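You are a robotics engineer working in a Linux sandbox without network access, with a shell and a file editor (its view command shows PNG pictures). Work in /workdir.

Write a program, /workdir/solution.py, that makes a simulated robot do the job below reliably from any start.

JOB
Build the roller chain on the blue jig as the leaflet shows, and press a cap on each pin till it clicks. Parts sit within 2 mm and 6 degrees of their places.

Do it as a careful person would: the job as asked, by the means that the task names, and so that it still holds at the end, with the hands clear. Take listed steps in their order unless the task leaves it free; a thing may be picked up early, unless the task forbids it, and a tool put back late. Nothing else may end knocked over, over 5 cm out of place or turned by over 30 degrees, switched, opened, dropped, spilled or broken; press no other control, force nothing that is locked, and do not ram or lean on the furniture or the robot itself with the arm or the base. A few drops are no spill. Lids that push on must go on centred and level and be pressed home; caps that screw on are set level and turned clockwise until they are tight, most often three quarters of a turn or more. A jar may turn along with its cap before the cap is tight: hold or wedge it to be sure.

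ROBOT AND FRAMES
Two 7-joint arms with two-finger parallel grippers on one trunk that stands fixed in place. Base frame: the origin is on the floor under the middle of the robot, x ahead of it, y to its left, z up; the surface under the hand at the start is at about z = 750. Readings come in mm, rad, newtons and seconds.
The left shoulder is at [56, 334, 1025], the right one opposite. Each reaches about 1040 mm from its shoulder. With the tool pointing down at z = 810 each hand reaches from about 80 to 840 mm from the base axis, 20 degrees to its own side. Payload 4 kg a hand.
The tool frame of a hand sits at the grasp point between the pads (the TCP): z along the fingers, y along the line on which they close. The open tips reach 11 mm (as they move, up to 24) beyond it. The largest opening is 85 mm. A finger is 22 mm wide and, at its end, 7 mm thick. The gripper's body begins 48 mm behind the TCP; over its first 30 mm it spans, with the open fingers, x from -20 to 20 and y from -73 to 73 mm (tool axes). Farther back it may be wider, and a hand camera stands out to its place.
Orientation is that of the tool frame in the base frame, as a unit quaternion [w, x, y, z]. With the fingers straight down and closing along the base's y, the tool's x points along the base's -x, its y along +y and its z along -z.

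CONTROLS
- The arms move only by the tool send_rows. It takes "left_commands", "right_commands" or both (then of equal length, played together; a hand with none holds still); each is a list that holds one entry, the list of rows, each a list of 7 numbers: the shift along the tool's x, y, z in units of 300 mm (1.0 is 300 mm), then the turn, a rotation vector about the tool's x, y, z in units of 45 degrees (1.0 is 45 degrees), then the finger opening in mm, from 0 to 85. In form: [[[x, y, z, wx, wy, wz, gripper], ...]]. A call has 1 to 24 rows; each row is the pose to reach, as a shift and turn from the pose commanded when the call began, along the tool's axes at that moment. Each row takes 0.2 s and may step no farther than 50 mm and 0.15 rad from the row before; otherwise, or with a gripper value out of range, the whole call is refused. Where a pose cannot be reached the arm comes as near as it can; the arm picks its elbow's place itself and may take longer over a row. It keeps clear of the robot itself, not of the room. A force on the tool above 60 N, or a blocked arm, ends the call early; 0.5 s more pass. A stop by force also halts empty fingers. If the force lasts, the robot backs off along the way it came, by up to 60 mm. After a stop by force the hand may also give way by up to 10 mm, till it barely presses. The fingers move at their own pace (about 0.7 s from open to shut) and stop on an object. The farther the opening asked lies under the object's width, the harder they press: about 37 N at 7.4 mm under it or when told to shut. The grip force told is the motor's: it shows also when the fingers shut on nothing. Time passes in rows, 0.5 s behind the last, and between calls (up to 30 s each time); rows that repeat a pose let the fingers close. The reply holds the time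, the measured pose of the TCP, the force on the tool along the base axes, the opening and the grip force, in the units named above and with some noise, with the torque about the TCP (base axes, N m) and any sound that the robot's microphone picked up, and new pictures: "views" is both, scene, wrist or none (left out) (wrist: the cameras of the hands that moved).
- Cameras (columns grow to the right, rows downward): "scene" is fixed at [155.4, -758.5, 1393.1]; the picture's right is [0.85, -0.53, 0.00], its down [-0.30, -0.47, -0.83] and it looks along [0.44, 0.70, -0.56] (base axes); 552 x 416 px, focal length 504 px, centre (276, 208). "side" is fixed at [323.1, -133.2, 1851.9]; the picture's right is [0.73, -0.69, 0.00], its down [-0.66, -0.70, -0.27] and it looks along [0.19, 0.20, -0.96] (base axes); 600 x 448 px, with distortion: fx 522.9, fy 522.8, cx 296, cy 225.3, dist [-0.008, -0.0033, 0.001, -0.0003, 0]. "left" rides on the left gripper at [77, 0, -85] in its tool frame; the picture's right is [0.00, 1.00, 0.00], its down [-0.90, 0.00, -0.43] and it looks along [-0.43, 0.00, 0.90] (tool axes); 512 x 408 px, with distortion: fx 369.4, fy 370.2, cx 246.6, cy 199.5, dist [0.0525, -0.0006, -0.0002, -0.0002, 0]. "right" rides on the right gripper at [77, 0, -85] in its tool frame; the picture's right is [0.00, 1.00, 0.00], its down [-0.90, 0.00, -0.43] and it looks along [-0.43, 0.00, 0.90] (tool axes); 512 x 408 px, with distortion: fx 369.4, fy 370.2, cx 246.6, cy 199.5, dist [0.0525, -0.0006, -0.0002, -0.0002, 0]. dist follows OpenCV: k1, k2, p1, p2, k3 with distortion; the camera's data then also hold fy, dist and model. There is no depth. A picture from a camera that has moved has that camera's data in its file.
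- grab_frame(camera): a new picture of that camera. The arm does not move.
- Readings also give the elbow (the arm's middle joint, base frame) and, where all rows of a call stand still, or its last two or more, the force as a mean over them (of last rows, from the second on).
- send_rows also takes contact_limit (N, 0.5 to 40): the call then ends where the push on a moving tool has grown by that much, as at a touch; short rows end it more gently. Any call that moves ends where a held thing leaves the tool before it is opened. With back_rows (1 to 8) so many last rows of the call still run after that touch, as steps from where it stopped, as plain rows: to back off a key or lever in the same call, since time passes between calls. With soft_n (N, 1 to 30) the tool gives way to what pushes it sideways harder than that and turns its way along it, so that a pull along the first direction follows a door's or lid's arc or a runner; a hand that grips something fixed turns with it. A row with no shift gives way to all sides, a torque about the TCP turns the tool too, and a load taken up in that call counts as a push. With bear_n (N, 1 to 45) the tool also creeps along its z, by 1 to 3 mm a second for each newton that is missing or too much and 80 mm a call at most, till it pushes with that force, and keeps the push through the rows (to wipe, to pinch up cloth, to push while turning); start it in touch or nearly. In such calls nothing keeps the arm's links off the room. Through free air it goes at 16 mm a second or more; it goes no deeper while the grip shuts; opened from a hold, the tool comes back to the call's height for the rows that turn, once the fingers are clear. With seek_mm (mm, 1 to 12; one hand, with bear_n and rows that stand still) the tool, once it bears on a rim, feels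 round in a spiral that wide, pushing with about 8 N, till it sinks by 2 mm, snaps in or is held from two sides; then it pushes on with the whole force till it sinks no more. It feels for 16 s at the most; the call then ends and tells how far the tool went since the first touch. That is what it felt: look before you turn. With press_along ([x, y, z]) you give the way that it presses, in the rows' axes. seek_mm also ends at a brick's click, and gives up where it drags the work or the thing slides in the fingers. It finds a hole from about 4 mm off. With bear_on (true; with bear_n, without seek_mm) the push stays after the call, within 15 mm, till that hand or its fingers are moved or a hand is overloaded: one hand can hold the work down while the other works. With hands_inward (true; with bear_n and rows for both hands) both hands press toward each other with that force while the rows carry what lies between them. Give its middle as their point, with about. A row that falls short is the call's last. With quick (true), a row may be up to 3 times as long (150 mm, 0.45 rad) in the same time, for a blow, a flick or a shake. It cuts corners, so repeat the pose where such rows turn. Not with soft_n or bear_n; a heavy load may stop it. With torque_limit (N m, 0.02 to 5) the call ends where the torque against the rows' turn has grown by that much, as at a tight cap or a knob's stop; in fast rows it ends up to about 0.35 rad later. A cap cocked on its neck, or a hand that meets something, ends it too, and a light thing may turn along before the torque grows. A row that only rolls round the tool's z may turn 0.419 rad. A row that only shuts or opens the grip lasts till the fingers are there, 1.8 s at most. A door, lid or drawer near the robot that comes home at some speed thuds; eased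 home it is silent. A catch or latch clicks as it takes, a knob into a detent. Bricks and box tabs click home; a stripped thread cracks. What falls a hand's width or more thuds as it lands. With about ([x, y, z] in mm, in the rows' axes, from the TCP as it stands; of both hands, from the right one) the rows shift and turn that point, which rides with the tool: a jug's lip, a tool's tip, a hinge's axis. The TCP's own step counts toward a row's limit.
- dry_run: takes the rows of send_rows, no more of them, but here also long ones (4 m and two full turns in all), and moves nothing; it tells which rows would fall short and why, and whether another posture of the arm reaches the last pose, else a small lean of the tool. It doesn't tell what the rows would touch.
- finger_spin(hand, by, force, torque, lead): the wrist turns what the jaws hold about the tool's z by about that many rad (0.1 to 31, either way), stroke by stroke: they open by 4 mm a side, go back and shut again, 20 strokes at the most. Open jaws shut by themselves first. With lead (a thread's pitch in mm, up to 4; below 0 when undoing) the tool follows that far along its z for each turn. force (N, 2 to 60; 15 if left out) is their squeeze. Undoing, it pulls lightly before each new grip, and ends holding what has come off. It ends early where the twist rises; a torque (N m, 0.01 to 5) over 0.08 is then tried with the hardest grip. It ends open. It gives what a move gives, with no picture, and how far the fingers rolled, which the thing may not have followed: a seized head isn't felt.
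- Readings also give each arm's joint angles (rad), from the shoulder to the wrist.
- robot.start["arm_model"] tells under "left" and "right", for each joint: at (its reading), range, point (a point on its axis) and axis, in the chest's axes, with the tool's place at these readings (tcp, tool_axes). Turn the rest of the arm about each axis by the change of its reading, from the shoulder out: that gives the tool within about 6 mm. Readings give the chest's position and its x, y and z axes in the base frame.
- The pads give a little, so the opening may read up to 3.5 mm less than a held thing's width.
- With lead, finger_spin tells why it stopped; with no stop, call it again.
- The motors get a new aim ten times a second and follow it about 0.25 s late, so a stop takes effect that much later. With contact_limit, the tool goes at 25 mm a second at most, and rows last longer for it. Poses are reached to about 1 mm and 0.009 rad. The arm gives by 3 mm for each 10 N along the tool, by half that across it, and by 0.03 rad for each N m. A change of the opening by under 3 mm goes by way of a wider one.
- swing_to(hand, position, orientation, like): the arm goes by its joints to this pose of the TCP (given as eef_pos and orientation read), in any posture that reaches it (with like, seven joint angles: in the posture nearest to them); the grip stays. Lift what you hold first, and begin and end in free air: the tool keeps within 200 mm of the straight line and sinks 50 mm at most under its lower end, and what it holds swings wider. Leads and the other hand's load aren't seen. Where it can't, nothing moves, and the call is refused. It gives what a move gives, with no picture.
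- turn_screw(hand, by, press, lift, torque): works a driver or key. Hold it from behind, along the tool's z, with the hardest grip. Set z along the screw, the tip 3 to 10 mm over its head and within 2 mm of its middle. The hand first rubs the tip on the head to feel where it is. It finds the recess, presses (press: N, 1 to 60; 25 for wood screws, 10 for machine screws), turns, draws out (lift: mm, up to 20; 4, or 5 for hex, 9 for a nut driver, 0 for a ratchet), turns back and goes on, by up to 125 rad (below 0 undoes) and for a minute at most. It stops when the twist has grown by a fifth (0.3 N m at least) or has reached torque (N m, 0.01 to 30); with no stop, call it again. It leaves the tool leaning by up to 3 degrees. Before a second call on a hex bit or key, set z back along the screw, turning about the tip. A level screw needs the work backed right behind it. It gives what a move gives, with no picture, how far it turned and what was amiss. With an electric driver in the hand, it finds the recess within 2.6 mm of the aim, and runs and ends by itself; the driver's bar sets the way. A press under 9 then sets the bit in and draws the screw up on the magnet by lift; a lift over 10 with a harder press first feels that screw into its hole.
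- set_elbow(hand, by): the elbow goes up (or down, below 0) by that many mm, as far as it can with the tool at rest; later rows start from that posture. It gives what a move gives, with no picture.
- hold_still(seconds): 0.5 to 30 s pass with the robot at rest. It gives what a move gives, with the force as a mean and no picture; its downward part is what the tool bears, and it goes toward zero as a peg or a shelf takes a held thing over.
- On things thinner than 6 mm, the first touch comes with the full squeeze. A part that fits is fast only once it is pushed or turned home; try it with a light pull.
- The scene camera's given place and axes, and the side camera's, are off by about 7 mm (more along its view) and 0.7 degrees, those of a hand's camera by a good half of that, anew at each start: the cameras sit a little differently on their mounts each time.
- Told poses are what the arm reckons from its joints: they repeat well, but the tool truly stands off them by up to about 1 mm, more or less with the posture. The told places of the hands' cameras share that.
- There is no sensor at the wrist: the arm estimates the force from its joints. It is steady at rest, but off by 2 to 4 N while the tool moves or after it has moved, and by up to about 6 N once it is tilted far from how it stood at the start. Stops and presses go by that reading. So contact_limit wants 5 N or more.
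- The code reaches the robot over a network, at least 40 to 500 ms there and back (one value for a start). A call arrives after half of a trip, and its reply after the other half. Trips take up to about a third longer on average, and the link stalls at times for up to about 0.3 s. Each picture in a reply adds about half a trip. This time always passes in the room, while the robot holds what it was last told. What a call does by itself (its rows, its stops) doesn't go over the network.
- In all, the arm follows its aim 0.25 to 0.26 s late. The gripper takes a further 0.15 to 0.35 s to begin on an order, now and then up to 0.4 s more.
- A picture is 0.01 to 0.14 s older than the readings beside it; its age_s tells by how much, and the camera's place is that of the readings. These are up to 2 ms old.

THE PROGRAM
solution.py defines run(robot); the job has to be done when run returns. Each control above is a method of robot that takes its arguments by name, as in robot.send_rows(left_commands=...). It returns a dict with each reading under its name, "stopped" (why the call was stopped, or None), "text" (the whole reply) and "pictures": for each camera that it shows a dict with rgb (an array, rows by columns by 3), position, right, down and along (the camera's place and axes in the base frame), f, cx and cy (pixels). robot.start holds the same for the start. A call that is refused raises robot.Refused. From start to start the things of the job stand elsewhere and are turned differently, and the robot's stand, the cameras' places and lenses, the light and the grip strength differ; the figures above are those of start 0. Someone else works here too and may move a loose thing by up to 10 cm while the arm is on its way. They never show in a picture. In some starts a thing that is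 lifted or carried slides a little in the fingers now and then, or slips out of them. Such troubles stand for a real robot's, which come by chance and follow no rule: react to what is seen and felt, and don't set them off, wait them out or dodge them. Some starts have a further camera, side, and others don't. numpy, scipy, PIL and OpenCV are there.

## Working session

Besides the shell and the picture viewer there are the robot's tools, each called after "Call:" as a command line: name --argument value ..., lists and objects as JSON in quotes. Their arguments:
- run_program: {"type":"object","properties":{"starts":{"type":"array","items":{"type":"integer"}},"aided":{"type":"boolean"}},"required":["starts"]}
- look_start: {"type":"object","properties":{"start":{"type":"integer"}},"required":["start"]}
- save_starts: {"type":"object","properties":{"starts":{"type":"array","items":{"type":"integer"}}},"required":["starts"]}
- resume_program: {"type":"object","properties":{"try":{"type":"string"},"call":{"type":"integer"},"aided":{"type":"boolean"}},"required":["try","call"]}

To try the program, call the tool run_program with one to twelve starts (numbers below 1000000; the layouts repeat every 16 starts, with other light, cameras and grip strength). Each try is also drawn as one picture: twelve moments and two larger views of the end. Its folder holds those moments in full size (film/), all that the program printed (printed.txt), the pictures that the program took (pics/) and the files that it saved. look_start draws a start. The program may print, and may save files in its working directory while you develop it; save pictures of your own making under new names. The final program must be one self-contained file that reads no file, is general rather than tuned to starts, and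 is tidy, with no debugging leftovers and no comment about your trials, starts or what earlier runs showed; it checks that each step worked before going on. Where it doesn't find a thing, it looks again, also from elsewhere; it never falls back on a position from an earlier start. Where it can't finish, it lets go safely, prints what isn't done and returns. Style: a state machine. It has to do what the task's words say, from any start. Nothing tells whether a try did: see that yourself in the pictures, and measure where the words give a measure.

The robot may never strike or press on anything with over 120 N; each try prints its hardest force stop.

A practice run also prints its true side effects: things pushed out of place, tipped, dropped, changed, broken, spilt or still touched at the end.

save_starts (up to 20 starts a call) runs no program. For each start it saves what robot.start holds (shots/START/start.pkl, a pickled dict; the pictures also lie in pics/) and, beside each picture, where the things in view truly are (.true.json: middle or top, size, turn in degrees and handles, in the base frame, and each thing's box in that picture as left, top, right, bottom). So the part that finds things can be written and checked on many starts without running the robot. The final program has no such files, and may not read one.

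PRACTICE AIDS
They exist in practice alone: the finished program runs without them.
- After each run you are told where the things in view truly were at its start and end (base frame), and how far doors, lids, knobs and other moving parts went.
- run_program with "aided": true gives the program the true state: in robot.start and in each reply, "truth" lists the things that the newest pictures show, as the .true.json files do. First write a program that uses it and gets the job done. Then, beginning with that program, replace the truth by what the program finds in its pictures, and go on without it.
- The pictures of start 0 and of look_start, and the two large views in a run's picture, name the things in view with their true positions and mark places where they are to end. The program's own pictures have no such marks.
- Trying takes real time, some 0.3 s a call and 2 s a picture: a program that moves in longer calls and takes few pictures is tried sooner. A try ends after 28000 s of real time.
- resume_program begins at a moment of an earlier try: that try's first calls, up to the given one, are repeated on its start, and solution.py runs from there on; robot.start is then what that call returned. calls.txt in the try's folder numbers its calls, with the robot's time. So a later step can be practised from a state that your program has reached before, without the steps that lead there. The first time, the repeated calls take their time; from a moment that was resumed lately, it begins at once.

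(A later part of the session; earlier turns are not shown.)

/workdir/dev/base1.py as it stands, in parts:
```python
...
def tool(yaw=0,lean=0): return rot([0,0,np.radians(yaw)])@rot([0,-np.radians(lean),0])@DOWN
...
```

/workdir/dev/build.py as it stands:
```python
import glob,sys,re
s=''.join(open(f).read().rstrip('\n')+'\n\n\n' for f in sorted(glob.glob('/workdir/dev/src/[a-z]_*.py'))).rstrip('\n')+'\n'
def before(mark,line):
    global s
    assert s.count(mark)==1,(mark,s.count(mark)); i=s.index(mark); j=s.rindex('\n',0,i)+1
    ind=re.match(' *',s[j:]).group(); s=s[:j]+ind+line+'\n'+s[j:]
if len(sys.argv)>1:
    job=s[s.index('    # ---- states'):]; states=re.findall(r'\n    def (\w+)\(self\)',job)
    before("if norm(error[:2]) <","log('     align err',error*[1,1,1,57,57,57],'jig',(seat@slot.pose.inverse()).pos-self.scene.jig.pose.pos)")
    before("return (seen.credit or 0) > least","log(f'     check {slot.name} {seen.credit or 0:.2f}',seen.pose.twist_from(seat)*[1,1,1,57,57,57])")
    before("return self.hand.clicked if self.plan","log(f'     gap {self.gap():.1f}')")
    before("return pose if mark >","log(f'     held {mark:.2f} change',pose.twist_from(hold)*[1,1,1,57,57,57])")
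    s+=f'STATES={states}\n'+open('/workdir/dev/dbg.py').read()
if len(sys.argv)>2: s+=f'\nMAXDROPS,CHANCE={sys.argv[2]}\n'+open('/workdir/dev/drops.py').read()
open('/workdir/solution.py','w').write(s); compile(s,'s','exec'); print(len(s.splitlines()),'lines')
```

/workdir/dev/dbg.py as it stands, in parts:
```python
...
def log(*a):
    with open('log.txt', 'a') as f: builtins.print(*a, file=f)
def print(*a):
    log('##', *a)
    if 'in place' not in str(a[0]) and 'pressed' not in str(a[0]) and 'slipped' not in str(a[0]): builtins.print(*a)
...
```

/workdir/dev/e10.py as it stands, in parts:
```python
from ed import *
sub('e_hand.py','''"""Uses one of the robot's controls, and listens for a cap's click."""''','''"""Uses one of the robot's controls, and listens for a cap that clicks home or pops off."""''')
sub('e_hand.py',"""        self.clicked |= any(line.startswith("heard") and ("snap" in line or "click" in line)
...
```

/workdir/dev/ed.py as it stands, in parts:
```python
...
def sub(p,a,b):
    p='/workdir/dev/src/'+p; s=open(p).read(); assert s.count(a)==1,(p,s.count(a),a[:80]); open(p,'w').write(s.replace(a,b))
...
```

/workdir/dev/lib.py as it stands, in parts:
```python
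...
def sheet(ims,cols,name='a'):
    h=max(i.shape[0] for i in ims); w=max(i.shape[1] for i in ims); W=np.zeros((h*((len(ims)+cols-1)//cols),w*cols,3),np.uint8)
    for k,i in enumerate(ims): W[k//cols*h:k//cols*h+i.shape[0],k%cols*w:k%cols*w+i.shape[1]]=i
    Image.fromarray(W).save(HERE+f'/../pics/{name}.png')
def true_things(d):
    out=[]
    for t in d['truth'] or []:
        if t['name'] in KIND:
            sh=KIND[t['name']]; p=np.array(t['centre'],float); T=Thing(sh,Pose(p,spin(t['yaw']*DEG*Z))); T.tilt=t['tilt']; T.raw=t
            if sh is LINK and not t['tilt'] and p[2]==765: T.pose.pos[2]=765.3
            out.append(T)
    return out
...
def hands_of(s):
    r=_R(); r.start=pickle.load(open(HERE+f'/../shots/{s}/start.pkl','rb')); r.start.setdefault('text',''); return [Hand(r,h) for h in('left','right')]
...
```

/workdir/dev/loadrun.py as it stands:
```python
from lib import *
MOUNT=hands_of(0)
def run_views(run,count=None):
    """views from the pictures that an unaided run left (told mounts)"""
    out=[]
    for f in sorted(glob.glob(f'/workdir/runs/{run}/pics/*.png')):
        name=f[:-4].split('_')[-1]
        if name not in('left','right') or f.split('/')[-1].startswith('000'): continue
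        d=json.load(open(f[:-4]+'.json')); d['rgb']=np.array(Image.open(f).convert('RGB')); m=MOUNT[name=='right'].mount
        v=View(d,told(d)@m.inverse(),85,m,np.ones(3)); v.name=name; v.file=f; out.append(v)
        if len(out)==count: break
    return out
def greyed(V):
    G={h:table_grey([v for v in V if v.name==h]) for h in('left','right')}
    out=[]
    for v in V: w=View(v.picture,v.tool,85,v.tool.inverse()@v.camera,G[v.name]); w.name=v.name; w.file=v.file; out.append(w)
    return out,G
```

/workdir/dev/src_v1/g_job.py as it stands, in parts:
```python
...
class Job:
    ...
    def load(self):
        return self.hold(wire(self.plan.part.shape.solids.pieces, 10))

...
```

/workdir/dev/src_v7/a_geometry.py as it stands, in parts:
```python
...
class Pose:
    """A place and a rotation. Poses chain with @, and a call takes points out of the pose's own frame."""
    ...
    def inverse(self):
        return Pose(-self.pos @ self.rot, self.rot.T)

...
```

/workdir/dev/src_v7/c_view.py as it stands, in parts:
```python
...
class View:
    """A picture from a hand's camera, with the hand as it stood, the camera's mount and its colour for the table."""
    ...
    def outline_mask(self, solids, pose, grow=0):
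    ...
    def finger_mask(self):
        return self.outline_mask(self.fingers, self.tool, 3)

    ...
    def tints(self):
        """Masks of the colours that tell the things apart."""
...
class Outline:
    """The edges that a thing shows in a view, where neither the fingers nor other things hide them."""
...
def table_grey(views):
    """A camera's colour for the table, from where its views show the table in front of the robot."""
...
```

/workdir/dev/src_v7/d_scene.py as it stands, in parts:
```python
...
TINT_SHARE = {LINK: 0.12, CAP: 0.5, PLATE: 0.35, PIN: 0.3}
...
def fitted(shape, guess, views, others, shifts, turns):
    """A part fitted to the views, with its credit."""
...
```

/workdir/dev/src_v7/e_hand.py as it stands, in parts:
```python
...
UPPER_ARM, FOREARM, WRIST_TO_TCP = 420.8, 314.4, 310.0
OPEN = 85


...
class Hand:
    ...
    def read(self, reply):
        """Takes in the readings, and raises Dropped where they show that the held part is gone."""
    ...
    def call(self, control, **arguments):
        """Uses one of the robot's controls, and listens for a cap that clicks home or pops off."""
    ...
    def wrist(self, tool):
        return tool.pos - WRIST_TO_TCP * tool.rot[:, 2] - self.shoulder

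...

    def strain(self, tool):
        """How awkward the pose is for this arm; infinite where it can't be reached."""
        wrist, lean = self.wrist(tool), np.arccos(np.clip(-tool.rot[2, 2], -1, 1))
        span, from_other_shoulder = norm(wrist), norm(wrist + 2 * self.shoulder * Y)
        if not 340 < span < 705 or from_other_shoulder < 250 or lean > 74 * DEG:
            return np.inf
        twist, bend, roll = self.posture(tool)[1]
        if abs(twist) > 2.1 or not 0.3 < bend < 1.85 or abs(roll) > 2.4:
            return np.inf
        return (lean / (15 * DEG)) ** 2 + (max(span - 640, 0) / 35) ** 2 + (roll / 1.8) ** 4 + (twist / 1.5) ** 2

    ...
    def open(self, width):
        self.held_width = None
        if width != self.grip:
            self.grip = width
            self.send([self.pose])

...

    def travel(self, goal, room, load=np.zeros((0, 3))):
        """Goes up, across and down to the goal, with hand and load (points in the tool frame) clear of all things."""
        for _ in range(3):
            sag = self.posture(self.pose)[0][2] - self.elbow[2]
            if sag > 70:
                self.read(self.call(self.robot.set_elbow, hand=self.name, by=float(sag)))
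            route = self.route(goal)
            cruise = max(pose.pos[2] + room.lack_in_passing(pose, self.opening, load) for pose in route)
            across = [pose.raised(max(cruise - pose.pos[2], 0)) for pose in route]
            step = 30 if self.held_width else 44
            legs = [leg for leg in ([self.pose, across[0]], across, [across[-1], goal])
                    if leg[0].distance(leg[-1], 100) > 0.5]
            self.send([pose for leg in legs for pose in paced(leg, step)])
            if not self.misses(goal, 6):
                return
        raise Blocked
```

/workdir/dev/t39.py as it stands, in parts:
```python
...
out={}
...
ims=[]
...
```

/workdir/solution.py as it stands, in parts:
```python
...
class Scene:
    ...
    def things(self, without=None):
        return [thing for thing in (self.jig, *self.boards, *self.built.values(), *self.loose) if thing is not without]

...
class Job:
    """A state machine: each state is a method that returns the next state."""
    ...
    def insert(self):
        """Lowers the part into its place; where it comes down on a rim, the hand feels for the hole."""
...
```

```bash
cd /workdir/dev; python3 - <<'EOF'
import pickle,numpy as np,glob
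for d in sorted(glob.glob('/workdir/shots/*'),key=lambda d:int(d.split('/')[-1])):
    if int(d[15:])<16: continue
    s=pickle.load(open(d+'/start.pkl','rb')); print(d[15:],*[' '.join(f'{x:.1f}' for x in s[h+'_joint angles'])+' @'+' '.join(f'{x:.0f}' for x in s[h+'_eef_pos'])+' |' for h in('left','right')])
EOF
```

```text
55 2.4 -0.7 1.5 1.5 0.7 1.7 2.4 @466 280 1093 | -0.2 0.5 -0.9 1.4 0.4 1.4 2.5 @507 -197 1043 |
57 0.7 0.3 -0.1 1.5 0.0 1.3 2.3 @375 20 1020 | 2.1 -0.7 1.4 1.7 0.7 1.6 2.4 @428 -336 1063 |
200 -0.3 0.5 -0.9 1.4 0.4 1.4 2.6 @498 217 1039 | -0.6 0.5 -1.3 1.4 0.5 1.6 2.5 @475 -264 1081 |
201 0.7 0.3 -0.1 1.6 0.0 1.2 2.4 @375 32 1013 | 0.6 0.5 1.1 1.5 -0.5 1.4 -2.7 @515 -348 1028 |
202 -0.7 0.6 -1.3 1.6 0.5 1.4 2.5 @467 279 1019 | -0.2 0.6 -0.9 1.4 0.4 1.3 2.5 @509 -190 1005 |
203 0.3 0.4 -0.4 1.3 0.2 1.5 2.4 @452 85 1081 | -0.6 0.7 -1.3 1.4 0.6 1.6 2.5 @510 -278 1047 |
204 -0.1 0.5 -0.7 1.3 0.3 1.4 2.5 @517 166 1030 | -0.2 0.3 -0.8 1.5 0.2 1.5 2.5 @423 -180 1099 |
205 -0.6 0.3 -1.0 1.5 0.3 1.5 2.8 @454 299 1095 | 0.1 0.3 -0.6 1.3 0.2 1.6 2.5 @443 -123 1109 |
206 0.1 0.1 -0.2 1.5 0.0 1.5 2.8 @403 222 1106 | -0.3 0.5 -1.0 1.4 0.4 1.4 2.5 @503 -208 1041 |
207 -0.2 0.5 -0.9 1.4 0.4 1.4 2.5 @508 193 1040 | -0.2 0.5 -0.8 1.4 0.4 1.4 2.5 @512 -182 1027 |
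208 -0.4 0.4 -0.8 1.6 0.3 1.2 2.7 @473 267 1005 | -0.0 0.6 -0.7 1.3 0.3 1.4 2.5 @524 -143 1035 |
209 0.1 0.3 -0.5 1.4 0.1 1.5 2.5 @440 132 1096 | -0.4 0.5 -1.0 1.5 0.4 1.4 2.5 @491 -233 1031 |
210 -0.3 0.6 -1.1 1.3 0.6 1.5 2.4 @512 184 1040 | -0.8 0.7 -1.5 1.6 0.7 1.5 2.4 @458 -292 1035 |
211 0.4 0.4 -0.3 1.3 0.1 1.5 2.5 @455 66 1074 | 0.7 0.3 1.1 1.5 -0.3 1.6 -2.7 @450 -389 1110 |
212 -0.2 0.4 -0.5 1.5 0.2 1.4 2.8 @485 244 1048 | -0.5 0.6 -1.2 1.5 0.6 1.4 2.4 @484 -247 1013 |
213 -0.2 0.5 -0.6 1.5 0.3 1.3 2.6 @500 214 1013 | -0.2 0.3 -0.8 1.5 0.2 1.5 2.5 @424 -176 1089 |
214 0.0 0.3 -0.6 1.4 0.2 1.5 2.5 @438 141 1099 | -0.3 0.6 -1.0 1.5 0.5 1.3 2.5 @502 -209 1006 |
215 -0.7 0.5 -1.2 1.6 0.5 1.4 2.6 @461 288 1041 | 0.3 0.4 -0.3 1.3 0.1 1.5 2.5 @450 -95 1072 |
216 0.1 0.3 -0.5 1.4 0.1 1.5 2.6 @434 151 1091 | -0.7 0.6 -1.4 1.4 0.6 1.6 2.4 @471 -270 1081 |
217 0.2 0.6 -0.5 1.2 0.3 1.4 2.5 @537 85 1009 | 2.0 -0.6 1.3 1.6 0.6 1.7 2.5 @419 -346 1093 |
218 -0.7 0.5 -1.2 1.6 0.5 1.4 2.5 @460 290 1027 | 0.0 0.3 -0.7 1.5 0.2 1.4 2.5 @438 -141 1060 |
219 0.3 0.4 -0.4 1.4 0.1 1.4 2.5 @452 86 1042 | 0.7 0.5 1.2 1.5 -0.5 1.5 -2.6 @501 -349 1047 |
220 0.1 0.3 -0.5 1.4 0.2 1.5 2.5 @440 134 1084 | -0.6 0.4 -1.3 1.5 0.3 1.5 2.4 @411 -207 1103 |
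221 -0.3 0.4 -0.7 1.6 0.3 1.3 2.7 @482 251 1006 | 0.1 0.4 -0.6 1.3 0.2 1.5 2.5 @445 -117 1089 |
222 -0.1 0.4 -0.6 1.5 0.2 1.3 2.7 @496 222 1014 | -0.0 0.5 -0.7 1.3 0.3 1.4 2.5 @519 -160 1023 |
223 -0.2 0.4 -0.5 1.5 0.2 1.3 2.7 @490 235 1014 | -0.1 0.5 -0.8 1.3 0.3 1.4 2.5 @513 -181 1048 |
224 -0.2 0.4 -0.5 1.5 0.2 1.3 2.8 @486 242 1016 | -0.0 0.3 -0.7 1.5 0.2 1.4 2.5 @437 -142 1057 |
225 0.1 0.6 -0.6 1.3 0.3 1.4 2.5 @526 137 1011 | -0.6 0.5 -1.1 1.6 0.5 1.3 2.5 @471 -271 1008 |
226 0.1 0.3 -0.5 1.4 0.1 1.5 2.5 @438 140 1090 | -0.4 0.6 -1.2 1.4 0.5 1.5 2.4 @494 -228 1045 |
227 0.4 0.5 -0.4 1.4 0.2 1.3 2.4 @458 44 1008 | 0.6 0.5 1.1 1.5 -0.5 1.4 -2.7 @518 -351 1031 |
228 0.0 0.3 -0.5 1.4 0.1 1.5 2.6 @431 161 1092 | -0.7 0.3 -1.3 1.5 0.3 1.5 2.5 @400 -226 1103 |
229 0.0 0.2 -0.4 1.6 0.1 1.4 2.7 @415 201 1078 | -0.2 0.5 -0.8 1.3 0.4 1.4 2.5 @513 -179 1039 |
230 -0.1 0.3 -0.7 1.5 0.2 1.4 2.5 @433 153 1054 | -0.0 0.4 -0.7 1.5 0.2 1.4 2.4 @439 -136 1052 |
231 -0.3 0.5 -0.8 1.5 0.3 1.3 2.6 @491 231 1026 | -0.0 0.6 -0.7 1.3 0.4 1.4 2.5 @524 -144 1028 |
232 0.1 0.4 -0.7 1.5 0.2 1.4 2.4 @444 120 1040 | -0.2 0.3 -0.8 1.5 0.2 1.4 2.5 @426 -175 1081 |
233 0.4 0.6 -0.4 0.9 0.2 1.6 2.5 @541 51 1077 | 0.6 0.5 1.0 1.4 -0.4 1.5 -2.7 @518 -370 1047 |
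234 -0.1 0.3 -0.4 1.5 0.1 1.3 2.8 @481 253 1025 | -0.1 0.3 -0.7 1.5 0.2 1.4 2.5 @435 -148 1068 |
235 0.3 0.4 -0.4 1.4 0.2 1.4 2.5 @450 95 1060 | -0.9 0.5 -1.4 1.4 0.5 1.6 2.6 @444 -315 1111 |
236 -0.0 0.5 -0.6 1.3 0.3 1.4 2.6 @518 165 1036 | -0.6 0.4 -1.3 1.5 0.4 1.5 2.4 @411 -206 1091 |
237 -0.7 0.6 -1.1 1.5 0.6 1.4 2.7 @516 334 1019 | 0.1 0.3 -0.5 1.4 0.2 1.5 2.5 @443 -123 1085 |
238 -0.3 0.4 -1.1 1.5 0.4 1.5 2.4 @432 160 1072 | -0.3 0.3 -0.9 1.5 0.2 1.5 2.6 @421 -187 1097 |
239 -0.2 0.5 -0.7 1.5 0.3 1.3 2.6 @499 217 1016 | -0.1 0.5 -0.7 1.3 0.3 1.4 2.5 @520 -157 1026 |
240 -0.2 0.4 -0.6 1.5 0.2 1.3 2.7 @491 234 1036 | -0.2 0.3 -0.8 1.5 0.2 1.4 2.5 @424 -178 1070 |
241 0.2 0.6 -0.5 1.2 0.3 1.4 2.5 @533 106 1025 | -0.7 0.7 -1.5 1.6 0.7 1.5 2.4 @464 -283 1035 |
242 0.1 0.4 -0.5 1.5 0.2 1.3 2.5 @443 125 1041 | -0.5 0.6 -1.2 1.6 0.6 1.4 2.4 @484 -245 1007 |
243 0.7 0.3 -0.1 1.5 0.0 1.4 2.3 @376 26 1052 | -0.7 0.5 -1.1 1.5 0.5 1.4 2.6 @490 -308 1024 |
244 -0.0 0.3 -0.6 1.5 0.1 1.4 2.6 @428 167 1069 | -0.2 0.6 -0.9 1.4 0.4 1.4 2.5 @508 -194 1016 |
245 -0.2 0.3 -0.8 1.4 0.2 1.5 2.5 @430 163 1099 | -0.1 0.3 -0.7 1.4 0.2 1.5 2.5 @432 -156 1090 |
246 -0.4 0.5 -0.8 1.4 0.4 1.3 2.7 @530 288 1010 | -0.4 0.5 -0.9 1.5 0.4 1.4 2.6 @509 -268 1021 |
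247 -0.6 0.6 -1.0 1.4 0.5 1.4 2.8 @518 353 1033 | 0.1 0.4 -0.6 1.5 0.2 1.3 2.4 @442 -125 1038 |
248 -0.0 0.2 -0.5 1.5 0.1 1.5 2.6 @422 181 1092 | -0.2 0.3 -0.8 1.4 0.2 1.5 2.5 @429 -166 1095 |
249 0.7 0.3 -0.1 1.5 0.0 1.3 2.4 @374 40 1042 | 0.6 0.3 1.1 1.7 -0.3 1.3 -2.7 @451 -393 1034 |
250 -0.1 0.4 -0.5 1.6 0.2 1.2 2.8 @484 247 1007 | 0.4 0.4 -0.3 1.2 0.1 1.5 2.5 @452 -84 1094 |
251 0.2 0.4 -0.4 1.4 0.2 1.4 2.5 @448 101 1060 | -0.8 0.3 -1.3 1.6 0.3 1.5 2.6 @395 -236 1106 |
252 0.2 0.4 -0.4 1.3 0.1 1.5 2.5 @448 103 1102 | -0.5 0.5 -1.1 1.5 0.5 1.4 2.5 @486 -241 1040 |
253 -0.3 0.4 -0.8 1.4 0.3 1.5 2.7 @486 243 1071 | -0.1 0.5 -0.7 1.4 0.4 1.4 2.5 @517 -168 1021 |
254 -0.0 0.3 -0.6 1.4 0.2 1.5 2.5 @434 152 1084 | -0.4 0.2 -0.9 1.6 0.2 1.4 2.6 @409 -210 1084 |
255 -0.1 0.5 -0.7 1.4 0.3 1.4 2.6 @508 193 1029 | -0.4 0.5 -1.1 1.4 0.5 1.5 2.5 @495 -226 1059 |
256 -0.4 0.4 -0.8 1.5 0.3 1.4 2.7 @476 262 1056 | 0.3 0.3 -0.4 1.3 0.1 1.5 2.5 @446 -110 1102 |
257 0.3 0.4 -0.3 1.3 0.1 1.4 2.5 @453 78 1060 | -0.7 0.7 -1.5 1.6 0.7 1.5 2.4 @462 -286 1035 |
```

```bash
cd /workdir/dev; cat > /tmp/e.py <<'EOF'
import sys; sys.path.insert(0,'/workdir/dev')
from ed import *
sub('e_hand.py','''OPEN = 85
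''','''HOME_JOINTS = [-0.4, 0.15, 0.0, 1.7, 0.0, 1.3, 1.5]
OPEN = 85
''')
sub('e_hand.py','''    def strain(self, tool):''','''    def is_flipped(self):
        """Whether the shoulder or the wrist stands in its mirror posture, in which the arm reaches less."""
        x, y, _ = self.wrist(self.pose)
        return abs(self.joints[0] + self.side * np.arctan2(y, x)) > 1.7 or self.joints[5] < 0

    def strain(self, tool):''')
sub('e_hand.py','''    def travel(self, goal, room, load=np.zeros((0, 3))):
        """Goes up, across and down to the goal, with hand and load (points in the tool frame) clear of all things."""
''','''    def unflip(self):
        """Swings the arm into the ordinary posture, at its home where there is room for that."""
        x, y, z, w = Rotation.from_matrix(self.home.rot).as_quat().tolist()
        with suppress(Blocked):
            self.read(self.call(self.robot.swing_to, hand=self.name, position=self.home.pos.tolist(),
                                orientation=[w, x, y, z], like=HOME_JOINTS))

    def travel(self, goal, room, load=np.zeros((0, 3))):
        """Goes up, across and down to the goal, with hand and load (points in the tool frame) clear of all things."""
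        if goal is not self.home and self.is_flipped():
            self.travel(self.home, room, load)
            self.unflip()
''')
EOF
python3 /tmp/e.py; python3 build.py dev; cat >> ../solution.py <<'EOF'
def _stop(s): raise SystemExit('probe')
Job.choose = _stop
EOF
```

```text
1885 lines
```

Call:
run_program --starts '[55,57,217,249]'

```text
start 55: the program crashed; ended at 97 s after 42 calls; force stops 0; side effects: none; picture: runs/036_start55/film.png
truly, at the start (base frame, mm): chain pin middle [547.0, 236.0, 774.0], turned -116.0 degrees; outer plate middle [538.0, -218.0, 770.0], turned 21.0 degrees; chain pin middle [707.0, 146.0, 774.0], turned -72.0 degrees; outer plate middle [557.0, -269.0, 770.0], turned 21.0 degrees; chain pin middle [586.0, 76.0, 774.0], turned -39.0 degrees; outer plate middle [576.0, -319.0, 770.0], turned 21.0 degrees; chain pin middle [509.0, 90.0, 774.0], turned -157.0 degrees; outer plate middle [595.0, -370.0, 770.0], turned 21.0 degrees; roller link middle [763.0, 414.0, 765.0], turned -8.0 degrees; roller link middle [684.0, 349.0, 765.0], turned 100.0 degrees; roller link middle [736.0, 247.0, 765.0], turned 123.0 degrees; retaining cap middle [738.0, -93.0, 755.0], turned -131.0 degrees; retaining cap middle [537.0, 29.0, 755.0], turned -74.0 degrees; retaining cap middle [582.0, -92.0, 755.0], turned 138.0 degrees; retaining cap middle [740.0, -6.0, 755.0], turned -75.0 degrees; plate rest middle [566.0, -294.0, 759.0], turned -69.0 degrees
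truly, at the end (base frame, mm): chain pin middle [547.0, 236.0, 774.0], turned -116.0 degrees; outer plate middle [538.0, -218.0, 770.0], turned 21.0 degrees; chain pin middle [707.0, 146.0, 774.0], turned -72.0 degrees; outer plate middle [557.0, -269.0, 770.0], turned 21.0 degrees; chain pin middle [586.0, 76.0, 774.0], turned -39.0 degrees; outer plate middle [576.0, -319.0, 770.0], turned 21.0 degrees; chain pin middle [509.0, 90.0, 774.0], turned -157.0 degrees; outer plate middle [595.0, -370.0, 770.0], turned 21.0 degrees; roller link middle [763.0, 414.0, 765.0], turned -8.0 degrees; roller link middle [684.0, 349.0, 765.0], turned 100.0 degrees; roller link middle [736.0, 247.0, 765.0], turned 123.0 degrees; retaining cap middle [738.0, -93.0, 755.0], turned -131.0 degrees; retaining cap middle [537.0, 29.0, 755.0], turned -74.0 degrees; retaining cap middle [582.0, -92.0, 755.0], turned 138.0 degrees; retaining cap middle [740.0, -6.0, 755.0], turned -75.0 degrees; pin stand middle [600.0, 260.0, 763.0], turned -90.0 degrees
probe

start 57: the program crashed; ended at 89 s after 42 calls; force stops 0; side effects: none; picture: runs/036_start57/film.png
truly, at the start (base frame, mm): chain pin middle [748.0, 76.0, 774.0], turned 86.0 degrees; outer plate middle [567.0, -370.0, 770.0], turned -5.0 degrees; chain pin middle [452.0, 129.0, 774.0], turned 170.0 degrees; outer plate middle [562.0, -423.0, 770.0], turned -5.0 degrees; chain pin middle [534.0, 44.0, 774.0], turned 157.0 degrees; outer plate middle [558.0, -477.0, 770.0], turned -5.0 degrees; chain pin middle [712.0, -78.0, 774.0], turned 16.0 degrees; outer plate middle [554.0, -531.0, 770.0], turned -5.0 degrees; roller link middle [471.0, -180.0, 765.0], turned -17.0 degrees; roller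 link middle [679.0, 34.0, 765.0], turned -56.0 degrees; roller link middle [769.0, 180.0, 765.0], turned 116.0 degrees; retaining cap middle [382.0, -38.0, 755.0], turned -127.0 degrees; retaining cap middle [380.0, -407.0, 755.0], turned 119.0 degrees; retaining cap middle [656.0, -375.0, 755.0], turned -60.0 degrees; retaining cap middle [630.0, -463.0, 755.0], turned 126.0 degrees; pin stand middle [550.0, 160.0, 763.0], turned -90.0 degrees
truly, at the end (base frame, mm): chain pin middle [748.0, 76.0, 774.0], turned 86.0 degrees; outer plate middle [567.0, -370.0, 770.0], turned -5.0 degrees; chain pin middle [452.0, 129.0, 774.0], turned 170.0 degrees; outer plate middle [562.0, -423.0, 770.0], turned -5.0 degrees; chain pin middle [534.0, 44.0, 774.0], turned 157.0 degrees; outer plate middle [558.0, -477.0, 770.0], turned -5.0 degrees; chain pin middle [712.0, -78.0, 774.0], turned 16.0 degrees; outer plate middle [554.0, -531.0, 770.0], turned -5.0 degrees; roller link middle [471.0, -180.0, 765.0], turned -17.0 degrees; roller link middle [679.0, 34.0, 765.0], turned -56.0 degrees; roller link middle [769.0, 180.0, 765.0], turned 116.0 degrees; retaining cap middle [382.0, -38.0, 755.0], turned -127.0 degrees; retaining cap middle [380.0, -407.0, 755.0], turned 119.0 degrees; retaining cap middle [656.0, -375.0, 755.0], turned -60.0 degrees; retaining cap middle [630.0, -463.0, 755.0], turned 126.0 degrees; pin stand middle [550.0, 160.0, 763.0], turned -90.0 degrees
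probe

start 217: the program crashed; ended at 82 s after 42 calls; force stops 0; side effects: none; picture: runs/036_start217/film.png
truly, at the start (base frame, mm): chain pin middle [748.0, 76.0, 774.0], turned 86.0 degrees; outer plate middle [567.0, -370.0, 770.0], turned -5.0 degrees; chain pin middle [452.0, 129.0, 774.0], turned 170.0 degrees; outer plate middle [562.0, -423.0, 770.0], turned -5.0 degrees; chain pin middle [534.0, 44.0, 774.0], turned 157.0 degrees; outer plate middle [558.0, -477.0, 770.0], turned -5.0 degrees; chain pin middle [712.0, -78.0, 774.0], turned 16.0 degrees; outer plate middle [554.0, -531.0, 770.0], turned -5.0 degrees; roller link middle [471.0, -180.0, 765.0], turned -17.0 degrees; roller link middle [679.0, 34.0, 765.0], turned -56.0 degrees; roller link middle [769.0, 180.0, 765.0], turned 116.0 degrees; retaining cap middle [382.0, -38.0, 755.0], turned -127.0 degrees; retaining cap middle [380.0, -407.0, 755.0], turned 119.0 degrees; retaining cap middle [656.0, -375.0, 755.0], turned -60.0 degrees; retaining cap middle [630.0, -463.0, 755.0], turned 126.0 degrees; pin stand middle [550.0, 160.0, 763.0], turned -90.0 degrees
truly, at the end (base frame, mm): chain pin middle [748.0, 76.0, 774.0], turned 86.0 degrees; outer plate middle [567.0, -370.0, 770.0], turned -5.0 degrees; chain pin middle [452.0, 129.0, 774.0], turned 170.0 degrees; outer plate middle [562.0, -423.0, 770.0], turned -5.0 degrees; chain pin middle [534.0, 44.0, 774.0], turned 157.0 degrees; outer plate middle [558.0, -477.0, 770.0], turned -5.0 degrees; chain pin middle [712.0, -78.0, 774.0], turned 16.0 degrees; outer plate middle [554.0, -531.0, 770.0], turned -5.0 degrees; roller link middle [471.0, -180.0, 765.0], turned -17.0 degrees; roller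 link middle [679.0, 34.0, 765.0], turned -56.0 degrees; roller link middle [769.0, 180.0, 765.0], turned 116.0 degrees; retaining cap middle [382.0, -38.0, 755.0], turned -127.0 degrees; retaining cap middle [380.0, -407.0, 755.0], turned 119.0 degrees; retaining cap middle [656.0, -375.0, 755.0], turned -60.0 degrees; retaining cap middle [630.0, -463.0, 755.0], turned 126.0 degrees; pin stand middle [550.0, 160.0, 763.0], turned -90.0 degrees
probe

start 249: the program crashed; ended at 86 s after 40 calls; force stops 0; side effects: none; picture: runs/036_start249/film.png
truly, at the start (base frame, mm): chain pin middle [748.0, 76.0, 774.0], turned 86.0 degrees; outer plate middle [567.0, -370.0, 770.0], turned -5.0 degrees; chain pin middle [452.0, 129.0, 774.0], turned 170.0 degrees; outer plate middle [562.0, -423.0, 770.0], turned -5.0 degrees; chain pin middle [534.0, 44.0, 774.0], turned 157.0 degrees; outer plate middle [558.0, -477.0, 770.0], turned -5.0 degrees; chain pin middle [712.0, -78.0, 774.0], turned 16.0 degrees; outer plate middle [554.0, -531.0, 770.0], turned -5.0 degrees; roller link middle [471.0, -180.0, 765.0], turned -17.0 degrees; roller link middle [679.0, 34.0, 765.0], turned -56.0 degrees; roller link middle [769.0, 180.0, 765.0], turned 116.0 degrees; retaining cap middle [382.0, -38.0, 755.0], turned -127.0 degrees; retaining cap middle [380.0, -407.0, 755.0], turned 119.0 degrees; retaining cap middle [656.0, -375.0, 755.0], turned -60.0 degrees; retaining cap middle [630.0, -463.0, 755.0], turned 126.0 degrees; plate rest middle [560.0, -450.0, 759.0], turned -95.0 degrees
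truly, at the end (base frame, mm): chain pin middle [748.0, 76.0, 774.0], turned 86.0 degrees; outer plate middle [567.0, -370.0, 770.0], turned -5.0 degrees; chain pin middle [452.0, 129.0, 774.0], turned 170.0 degrees; outer plate middle [562.0, -423.0, 770.0], turned -5.0 degrees; chain pin middle [534.0, 44.0, 774.0], turned 157.0 degrees; outer plate middle [558.0, -477.0, 770.0], turned -5.0 degrees; chain pin middle [712.0, -78.0, 774.0], turned 16.0 degrees; outer plate middle [554.0, -531.0, 770.0], turned -5.0 degrees; roller link middle [471.0, -180.0, 765.0], turned -17.0 degrees; roller link middle [679.0, 34.0, 765.0], turned -56.0 degrees; roller link middle [769.0, 180.0, 765.0], turned 116.0 degrees; retaining cap middle [382.0, -38.0, 755.0], turned -127.0 degrees; retaining cap middle [380.0, -407.0, 755.0], turned 119.0 degrees; retaining cap middle [656.0, -375.0, 755.0], turned -60.0 degrees; retaining cap middle [630.0, -463.0, 755.0], turned 126.0 degrees; pin stand middle [550.0, 160.0, 763.0], turned -90.0 degrees
probe
```

```bash
cd /workdir/runs; for s in 55 57 217 249; do echo == $s; grep -E " (send|set_|swin) " 033_start$s/log.txt | sed -E 's/ op[0-9.]+ F\[[^]]*\]//; s/ +/ /g; s/posi.*like\[[^]]*\]//' | cut -c1-170 | awk 'NR<=4 || /swin/ || /reach/ || /set_/ {print; n=2; next} n>0 {print; n--}'; done
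```

```text
== 55
== 57
== 217
== 249
grep: 033_start55/log.txt: No such file or directory
grep: 033_start57/log.txt: No such file or directory
grep: 033_start217/log.txt: No such file or directory
grep: 033_start249/log.txt: No such file or directory
```

```bash
cd /workdir/runs; for s in 55 57 217 249; do echo == $s; grep -E " (send|set_|swin) " 036_start$s/log.txt | sed -E 's/ op[0-9.]+ F\[[^]]*\]//; s/ +/ /g; s/posi.*like\[[^]]*\]//' | cut -c1-200 | awk 'NR<=2 || /swin/ || /reach/ || /set_/ {print; n=2; next} n>0 {print; n--}'; done
```

```text
== 55
 1 t4 send r [ 399.6 -470.1 1039.8] [-120. 0. 0.] q[-0.7, 0.18, -0.36, 1.7, 0.07, 1.28, 1.36] 
 2 t7 set_ l [ 466. 280.1 1093.3] [0. 0. 0.] q[2.62, -0.28, 2.35, 1.46, 0.2, 1.48, 2.87] by73.56220112865412 
 3 t11 send l [ 399.4 470.2 1039.6] [120. -0. 0.] q[2.25, -0.17, 2.63, 1.72, 0.09, 1.28, 1.4] 
 4 t19 swin l [ 399.8 469.6 1039.9] [120. 0. -0.] q[-0.31, 0.16, 0.1, 1.71, -0.01, 1.28, 1.46]  
 5 t22 send l [ 400.8 389.6 1050.3] [15. -0. -0.] q[-0.31, 0.11, -0.15, 1.73, 0.02, 1.3, 3.04] 
 7 t26 send l [ 400.2 132. 1050.7] [0. 0. 0.] q[0.13, 0.25, -0.5, 1.59, 0.12, 1.33, 2.49] 
== 57
 1 t2 set_ r [ 427.8 -335.7 1063.4] [0. 0. 0.] q[2.21, -0.22, 2.08, 1.67, 0.2, 1.36, 2.98] by90.952296806905 
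 2 t7 send r [ 399.4 -470.4 1040.3] [-120. 0. -0.] q[2.11, -0.18, 2.46, 1.72, 0.12, 1.28, 1.36] 
 3 t10 send l [ 400.4 389.9 1050.3] [15. -0. -0.] q[-0.16, 0.1, 0.03, 1.74, -0.01, 1.3, 3.06] 
 5 t12 send l [ 399.8 129.5 1048.2] [-0. 0. 0.] q[0.3, 0.23, -0.29, 1.6, 0.08, 1.32, 2.53] 
 15 t33 swin r [ 400. -470.3 1040.4] [-120. 0. -0.] q[-0.35, 0.16, 0.05, 1.7, -0.0, 1.28, 1.44]  
 16 t37 send r [ 400. -389.6 1050.3] [-15. 0. 0.] q[-0.35, 0.1, -0.2, 1.74, 0.02, 1.3, 3.04] 
 18 t40 send r [ 399.2 -131. 1049.9] [-0. 0. 0.] q[0.14, 0.25, -0.49, 1.59, 0.12, 1.33, 2.49] 
== 217
 1 t2 set_ r [ 419.5 -345.8 1092.9] [-0. 0. 0.] q[2.06, -0.21, 1.94, 1.61, 0.19, 1.45, 3.0] by76.85636038074449 
 2 t6 send r [ 399.4 -470.8 1040. ] [-120. -0. -0.] q[2.0, -0.2, 2.31, 1.73, 0.15, 1.28, 1.32] 
 3 t9 send l [ 400.9 389.5 1049.4] [15. 0. -0.] q[-0.48, 0.12, -0.34, 1.73, 0.04, 1.3, 3.02] 
 5 t12 send l [ 401.2 131.6 1050.1] [ 0. -0. 0.] q[0.05, 0.27, -0.62, 1.58, 0.16, 1.34, 2.44] 
 15 t32 swin r [ 400. -470.2 1040.1] [-120. 0. -0.] q[-0.35, 0.16, 0.05, 1.7, -0.01, 1.28, 1.44]  
 16 t36 send r [ 399.6 -389.5 1050.3] [-15. 0. 0.] q[-0.35, 0.1, -0.2, 1.74, 0.02, 1.3, 3.04] 
 18 t39 send r [ 400. -131.4 1050.1] [-0. -0. -0.] q[0.14, 0.25, -0.49, 1.59, 0.12, 1.34, 2.49] 
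== 249
 1 t6 send r [ 414.9 -447.1 1037.8] [169. 0. 0.] q[0.11, 0.18, 0.51, 1.7, -0.09, 1.28, 0.24] 
 2 t8 send r [ 400.2 -470.5 1040.4] [-120. -0. 0.] q[-0.08, 0.16, 0.37, 1.72, -0.07, 1.28, 1.52] 
 3 t12 send l [ 400.2 390.3 1049.9] [15. 0. 0.] q[-0.15, 0.1, 0.03, 1.74, -0.0, 1.3, 3.06] 
 5 t14 send l [ 400.2 129.4 1050.7] [0. 0. 0.] q[0.3, 0.23, -0.29, 1.59, 0.07, 1.33, 2.53] 
```

```bash
cd /workdir/dev; python3 build.py >/dev/null; head -c 700 ../shots/200/pics/000_left.true.json; echo; cat > t43.py <<'EOF'
from lib import *
from multiprocessing import Pool
def one(s):
    H=hands_of(s); st=H[0].robot.start; out=[]; ims=[]
    for h in H:
        p=st['pictures'][h.name]; v=View(p,h.pose,85,h.mount,np.ones(3)); g=table_grey([v]); v=View(p,h.pose,85,h.mount,g)
        T=json.load(open(f'/workdir/shots/{s}/pics/000_{h.name}.true.json'))
        T=T if isinstance(T,list) else next(x for x in T.values() if isinstance(x,list))
        things=true_things({'truth':T})
        for t in things:
            if t.tilt or Outline(v,t).share<.9: continue
            others=[u for u in things if u is not t]
            best=max((fitted(t.shape,Pose([x,y,0])@t.pose,[v],[],[4,4,.2],[.2,.2,5]) for x,y in product((-4,0,4),repeat=2)),key=lambda u:u.credit or 0)
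            inside=v.outline_mask(best.shape.solids,best.pose)
            out.append((s,h.name,t.shape.name,best.credit or 0,v.tints[t.shape.tint][inside].mean()/TINT_SHARE[t.shape]))
        ims.append(cv2.resize(p['rgb'],None,fx=.33,fy=.33,interpolation=cv2.INTER_AREA)); out.append((s,h.name,'grey',*g))
    return out,ims
if __name__=='__main__':
    cv2.setNumThreads(1)
    R=Pool(2).map(one,[55,57,*range(200,258)],1)
    rows=[r for o,_ in R for r in o]
    for n in('pin','cap','plate','link'):
        a=np.array([r[3:] for r in rows if r[2]==n]); print(n,len(a),np.percentile(a[:,0],[0,2,10,50]),np.percentile(a[:,1],[0,2,10,50]))
        print('  ',[(r[0],r[1][0],round(r[3],2),round(r[4],2)) for r in rows if r[2]==n and r[3]<.44])
    g=np.array([r[3:] for r in rows if r[2]=='grey']); print(g.min(0),g.max(0))
    sheet([i for _,ims in R for i in ims],12,'a')
EOF
export OMP_NUM_THREADS=1 OPENBLAS_NUM_THREADS=1; timeout 550 python3 t43.py 2>&1 | sed 's/np.float64//g'
```

```text
{"time_s": 0.0, "things": [{"name": "chain pin", "centre": [671.0, 39.0, 786.0], "size": [18.0, 18.0, 48.0], "yaw": -180.0, "tilt": 0, "foot_top_z": [762.0, 810.0], "box": [85, 252, 100, 256]}, {"name": "outer plate", "centre": [621.0, -241.0, 770.0], "size": [76.0, 25.0, 4.0], "yaw": -2.0, "tilt": 0, "foot_top_z": [768.0, 772.0]}, {"name": "chain pin", "centre": [781.0, 360.0, 774.0], "size": [18.0, 18.0, 48.0], "yaw": 153.0, "tilt": 0, "foot_top_z": [750.0, 798.0], "box": [351, 317, 373, 353]}, {"name": "outer plate", "centre": [620.0, -295.0, 770.0], "size": [76.0, 25.0, 4.0], "yaw": -2.0, "tilt": 0, "foot_top_z": [768.0, 772.0]}, {"name": "chain pin", "centre": [644.0, 260.0, 774.0], "si
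pin 231 [0.15 0.39 0.47 0.58] [1.94 3.04 3.18 3.33]
   [(208, 'r', (0.24), (1.94)), (212, 'l', (0.42), (3.33)), (213, 'r', (0.41), (3.33)), (220, 'l', (0.15), (2.86)), (222, 'r', (0.22), (3.07)), (228, 'l', (0.22), (3.23)), (232, 'l', (0.35), (3.23)), (234, 'l', (0.43), (3.33)), (242, 'l', (0.44), (3.33)), (254, 'r', (0.41), (3.33))]
cap 226 [0.26 0.61 0.71 0.8 ] [0.91 1.24 1.46 1.63]
   [(222, 'r', (0.27), (1.17)), (247, 'r', (0.26), (1.2)), (255, 'l', (0.29), (0.93))]
plate 192 [0.25 0.36 0.48 0.65] [0.04 0.29 1.59 1.9 ]
   [(202, 'r', (0.33), (0.08)), (202, 'r', (0.25), (0.04)), (220, 'r', (0.44), (2.08)), (229, 'r', (0.38), (1.83)), (229, 'r', (0.34), (1.91)), (230, 'r', (0.36), (0.29)), (230, 'r', (0.43), (1.09)), (231, 'r', (0.42), (2.02)), (236, 'r', (0.32), (0.17)), (236, 'r', (0.41), (0.69)), (236, 'r', (0.39), (1.78)), (250, 'r', (0.42), (1.63))]
link 165 [0.28 0.4  0.47 0.6 ] [1.9  3.79 5.61 6.25]
   [(57, 'l', (0.43), (5.43)), (206, 'l', (0.38), (5.72)), (206, 'l', (0.42), (6.08)), (231, 'l', (0.4), (5.58)), (239, 'l', (0.42), (5.62)), (240, 'l', (0.41), (3.51)), (240, 'r', (0.41), (5.59)), (242, 'l', (0.43), (5.85)), (243, 'r', (0.42), (4.72)), (245, 'l', (0.28), (5.21)), (246, 'l', (0.39), (5.93)), (246, 'l', (0.4), (5.92)), (255, 'l', (0.44), (6.45))]
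[80. 94. 91.] [175. 195. 230.]
```

View /workdir/pics/a.png

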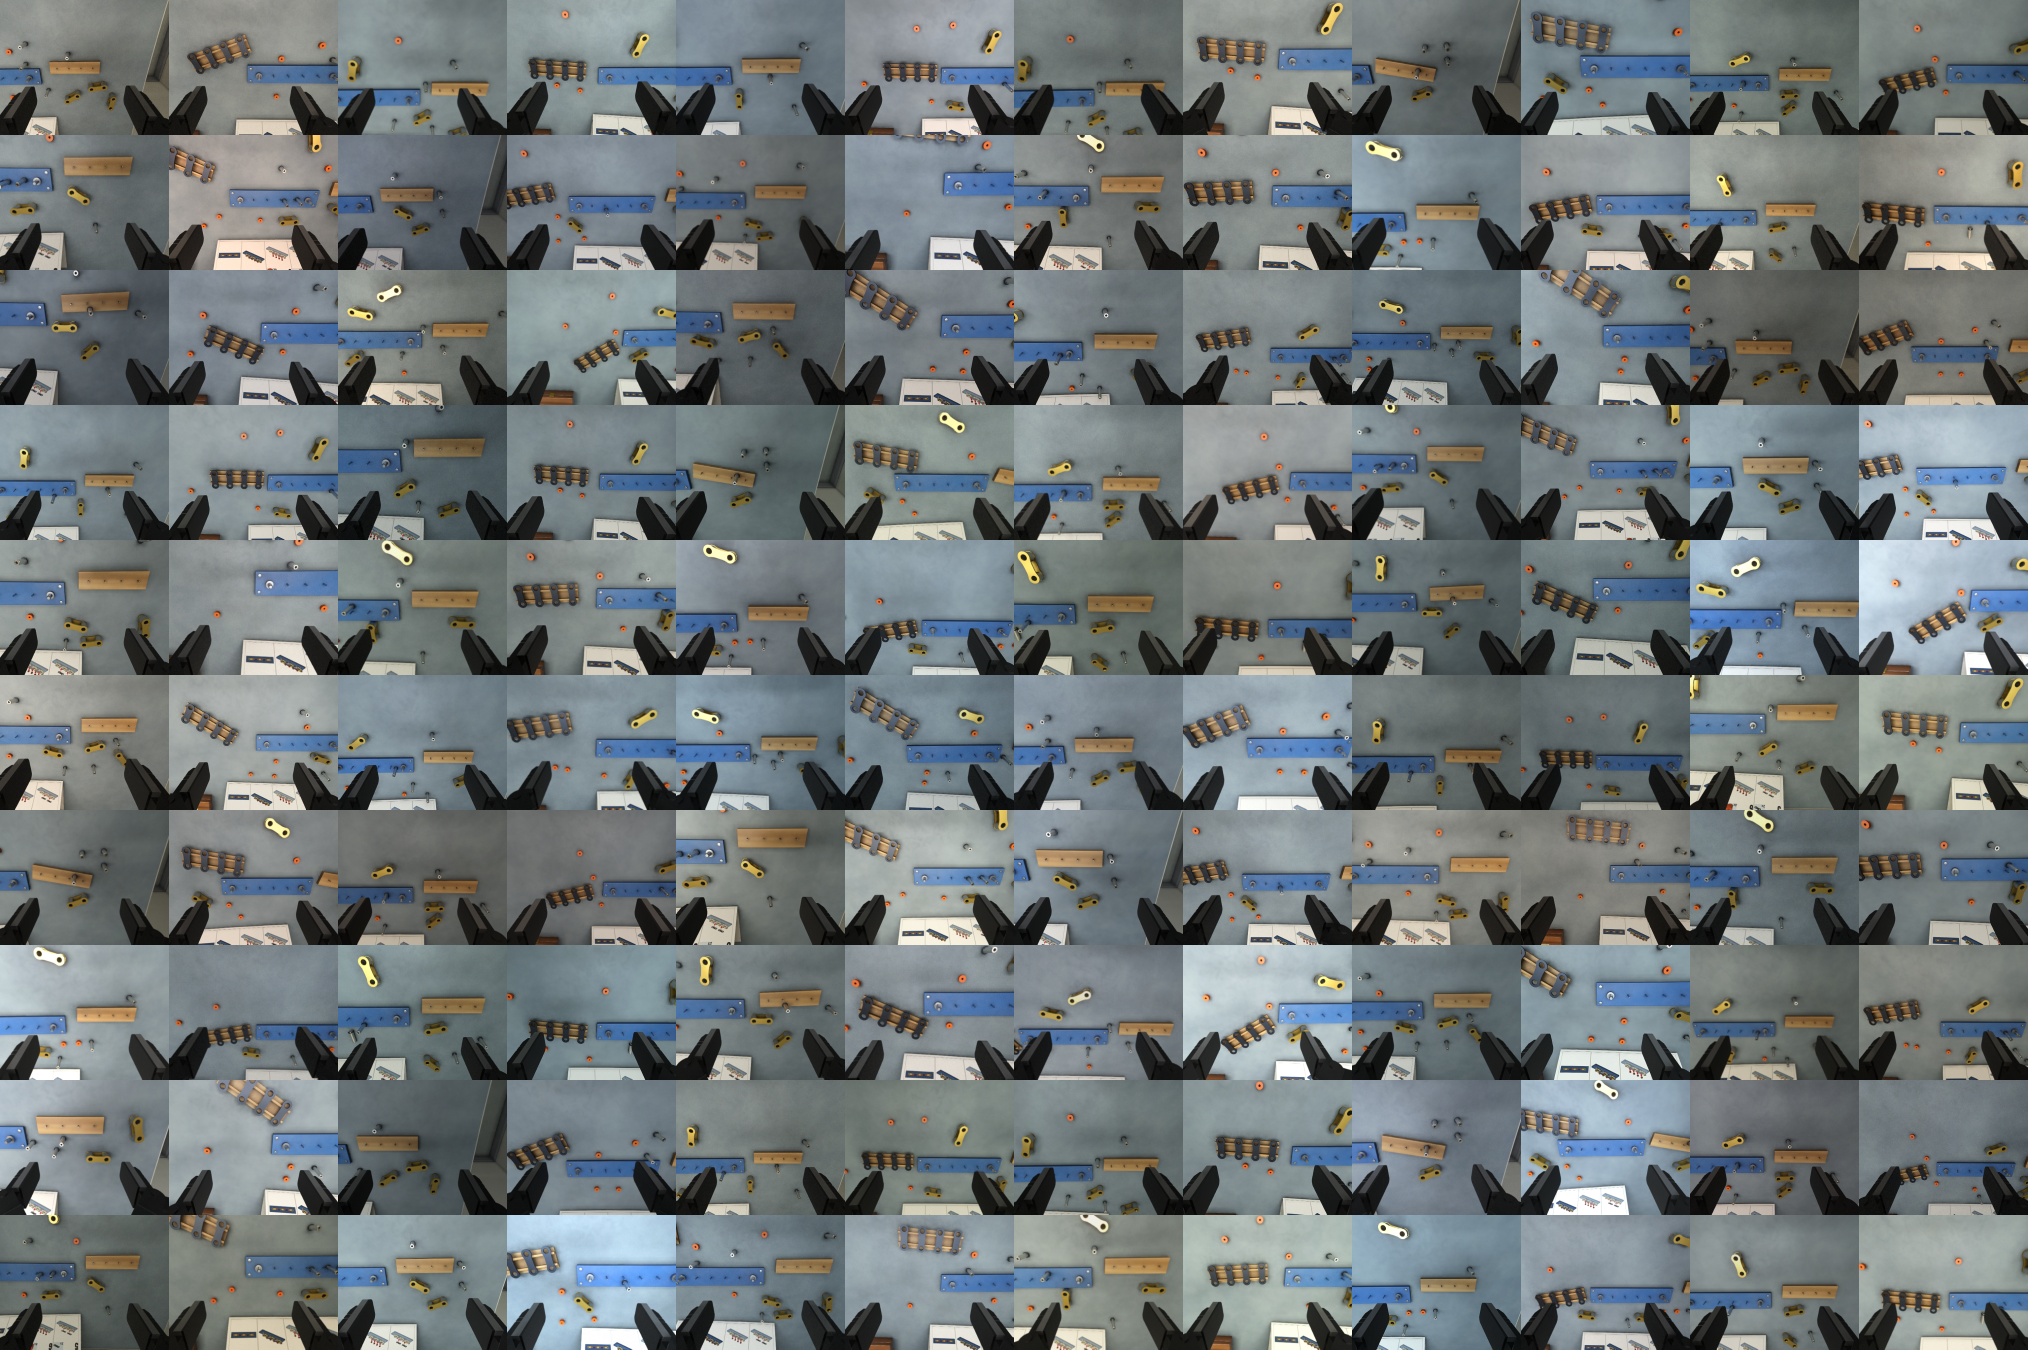

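```bash
cd /workdir/dev; cat > t44.py <<'EOF'
from loadrun import *
rows=[]
def meas(v):
    g=table_grey([v]); L=v.rgb.astype(np.float32).mean(2)
    noise=np.median(abs(L-cv2.GaussianBlur(L,(0,0),2)))/g.mean()*100
    w=View(v.picture,v.tool,85,v.tool.inverse()@v.camera,g)
    S=cv2.GaussianBlur(L,(0,0),.6); gr=np.hypot(cv2.Sobel(S,-1,1,0),cv2.Sobel(S,-1,0,1))/8/(cv2.dilate(S,np.ones((9,9)))-cv2.erode(S,np.ones((9,9)))+10)
    edge=(cv2.dilate(w.finger_mask.astype(np.uint8),np.ones((5,5)))>0)&~(cv2.erode(w.finger_mask.astype(np.uint8),np.ones((15,15)))>0)
    return g.mean(),np.log(g[0]/g[2]),np.log(g[1]**2/g[0]/g[2]),noise,np.percentile(gr[edge],90)
for s in [55,57,*range(200,258)]:
    H=hands_of(s)
    for h in H: rows.append((f"{s}{h.name[0]}",*meas(View(h.robot.start['pictures'][h.name],h.pose,85,h.mount,np.ones(3)))))
old=[]
for D in sorted(glob.glob('/workdir/runs/0*_start*')):
    r=D.split('/')[-1]
    if int(r[:3]) in (17,23,24,28,29,30):
        V=run_views(r,10); old+=[(r[9:]+v.name[0],*meas(v)) for v in (V[1],V[6])]
for k,n in enumerate(('bright','warm','green','noise','sharp'),1):
    for tag,R in(('new',rows),('run',old)):
        R=sorted(R,key=lambda r:r[k]); print(n,tag,[f"{r[0]}:{r[k]:.2f}" for r in R[:4]],[f"{r[0]}:{r[k]:.2f}" for r in R[-4:]])
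EOF
export OMP_NUM_THREADS=1 OPENBLAS_NUM_THREADS=1; timeout 550 python3 t44.py
```

```text
bright new ['217l:91.00', '215l:93.67', '212l:96.67', '252l:96.67'] ['227r:178.33', '221r:178.67', '243r:188.33', '253r:198.00']
bright run ['49l:92.67', '22l:96.00', '28l:97.67', '26l:100.33'] ['36r:156.33', '45r:159.67', '38r:159.83', '38l:162.00']
warm new ['253r:-0.31', '227l:-0.28', '230l:-0.27', '230r:-0.25'] ['238r:0.03', '204r:0.04', '215l:0.04', '215r:0.05']
warm run ['42r:-0.24', '43r:-0.22', '33r:-0.21', '39r:-0.21'] ['55r:0.02', '38l:0.02', '52r:0.05', '22l:0.13']
green new ['205l:-0.08', '204r:-0.05', '202r:-0.05', '200l:-0.04'] ['203l:0.10', '248r:0.10', '233l:0.11', '217l:0.11']
green run ['50l:-0.07', '46l:-0.04', '42l:-0.02', '24r:-0.02'] ['29r:0.08', '28r:0.08', '44l:0.08', '40l:0.15']
noise new ['243r:0.36', '246r:0.38', '240l:0.38', '200r:0.40'] ['211l:1.62', '239l:1.64', '212l:1.66', '217l:1.90']
noise run ['37r:0.36', '52l:0.42', '35r:0.43', '33r:0.43'] ['48r:1.36', '22r:1.49', '51r:1.51', '29l:1.59']
sharp new ['244r:0.09', '247l:0.09', '221l:0.10', '205r:0.10'] ['250r:0.28', '241r:0.29', '222l:0.29', '237l:0.29']
sharp run ['38r:0.08', '41l:0.08', '54l:0.09', '22l:0.11'] ['48r:0.28', '55l:0.28', '29r:0.28', '40l:0.28']
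```

```bash
cd /workdir/dev; python3 build.py dev
```

```text
1885 lines
```

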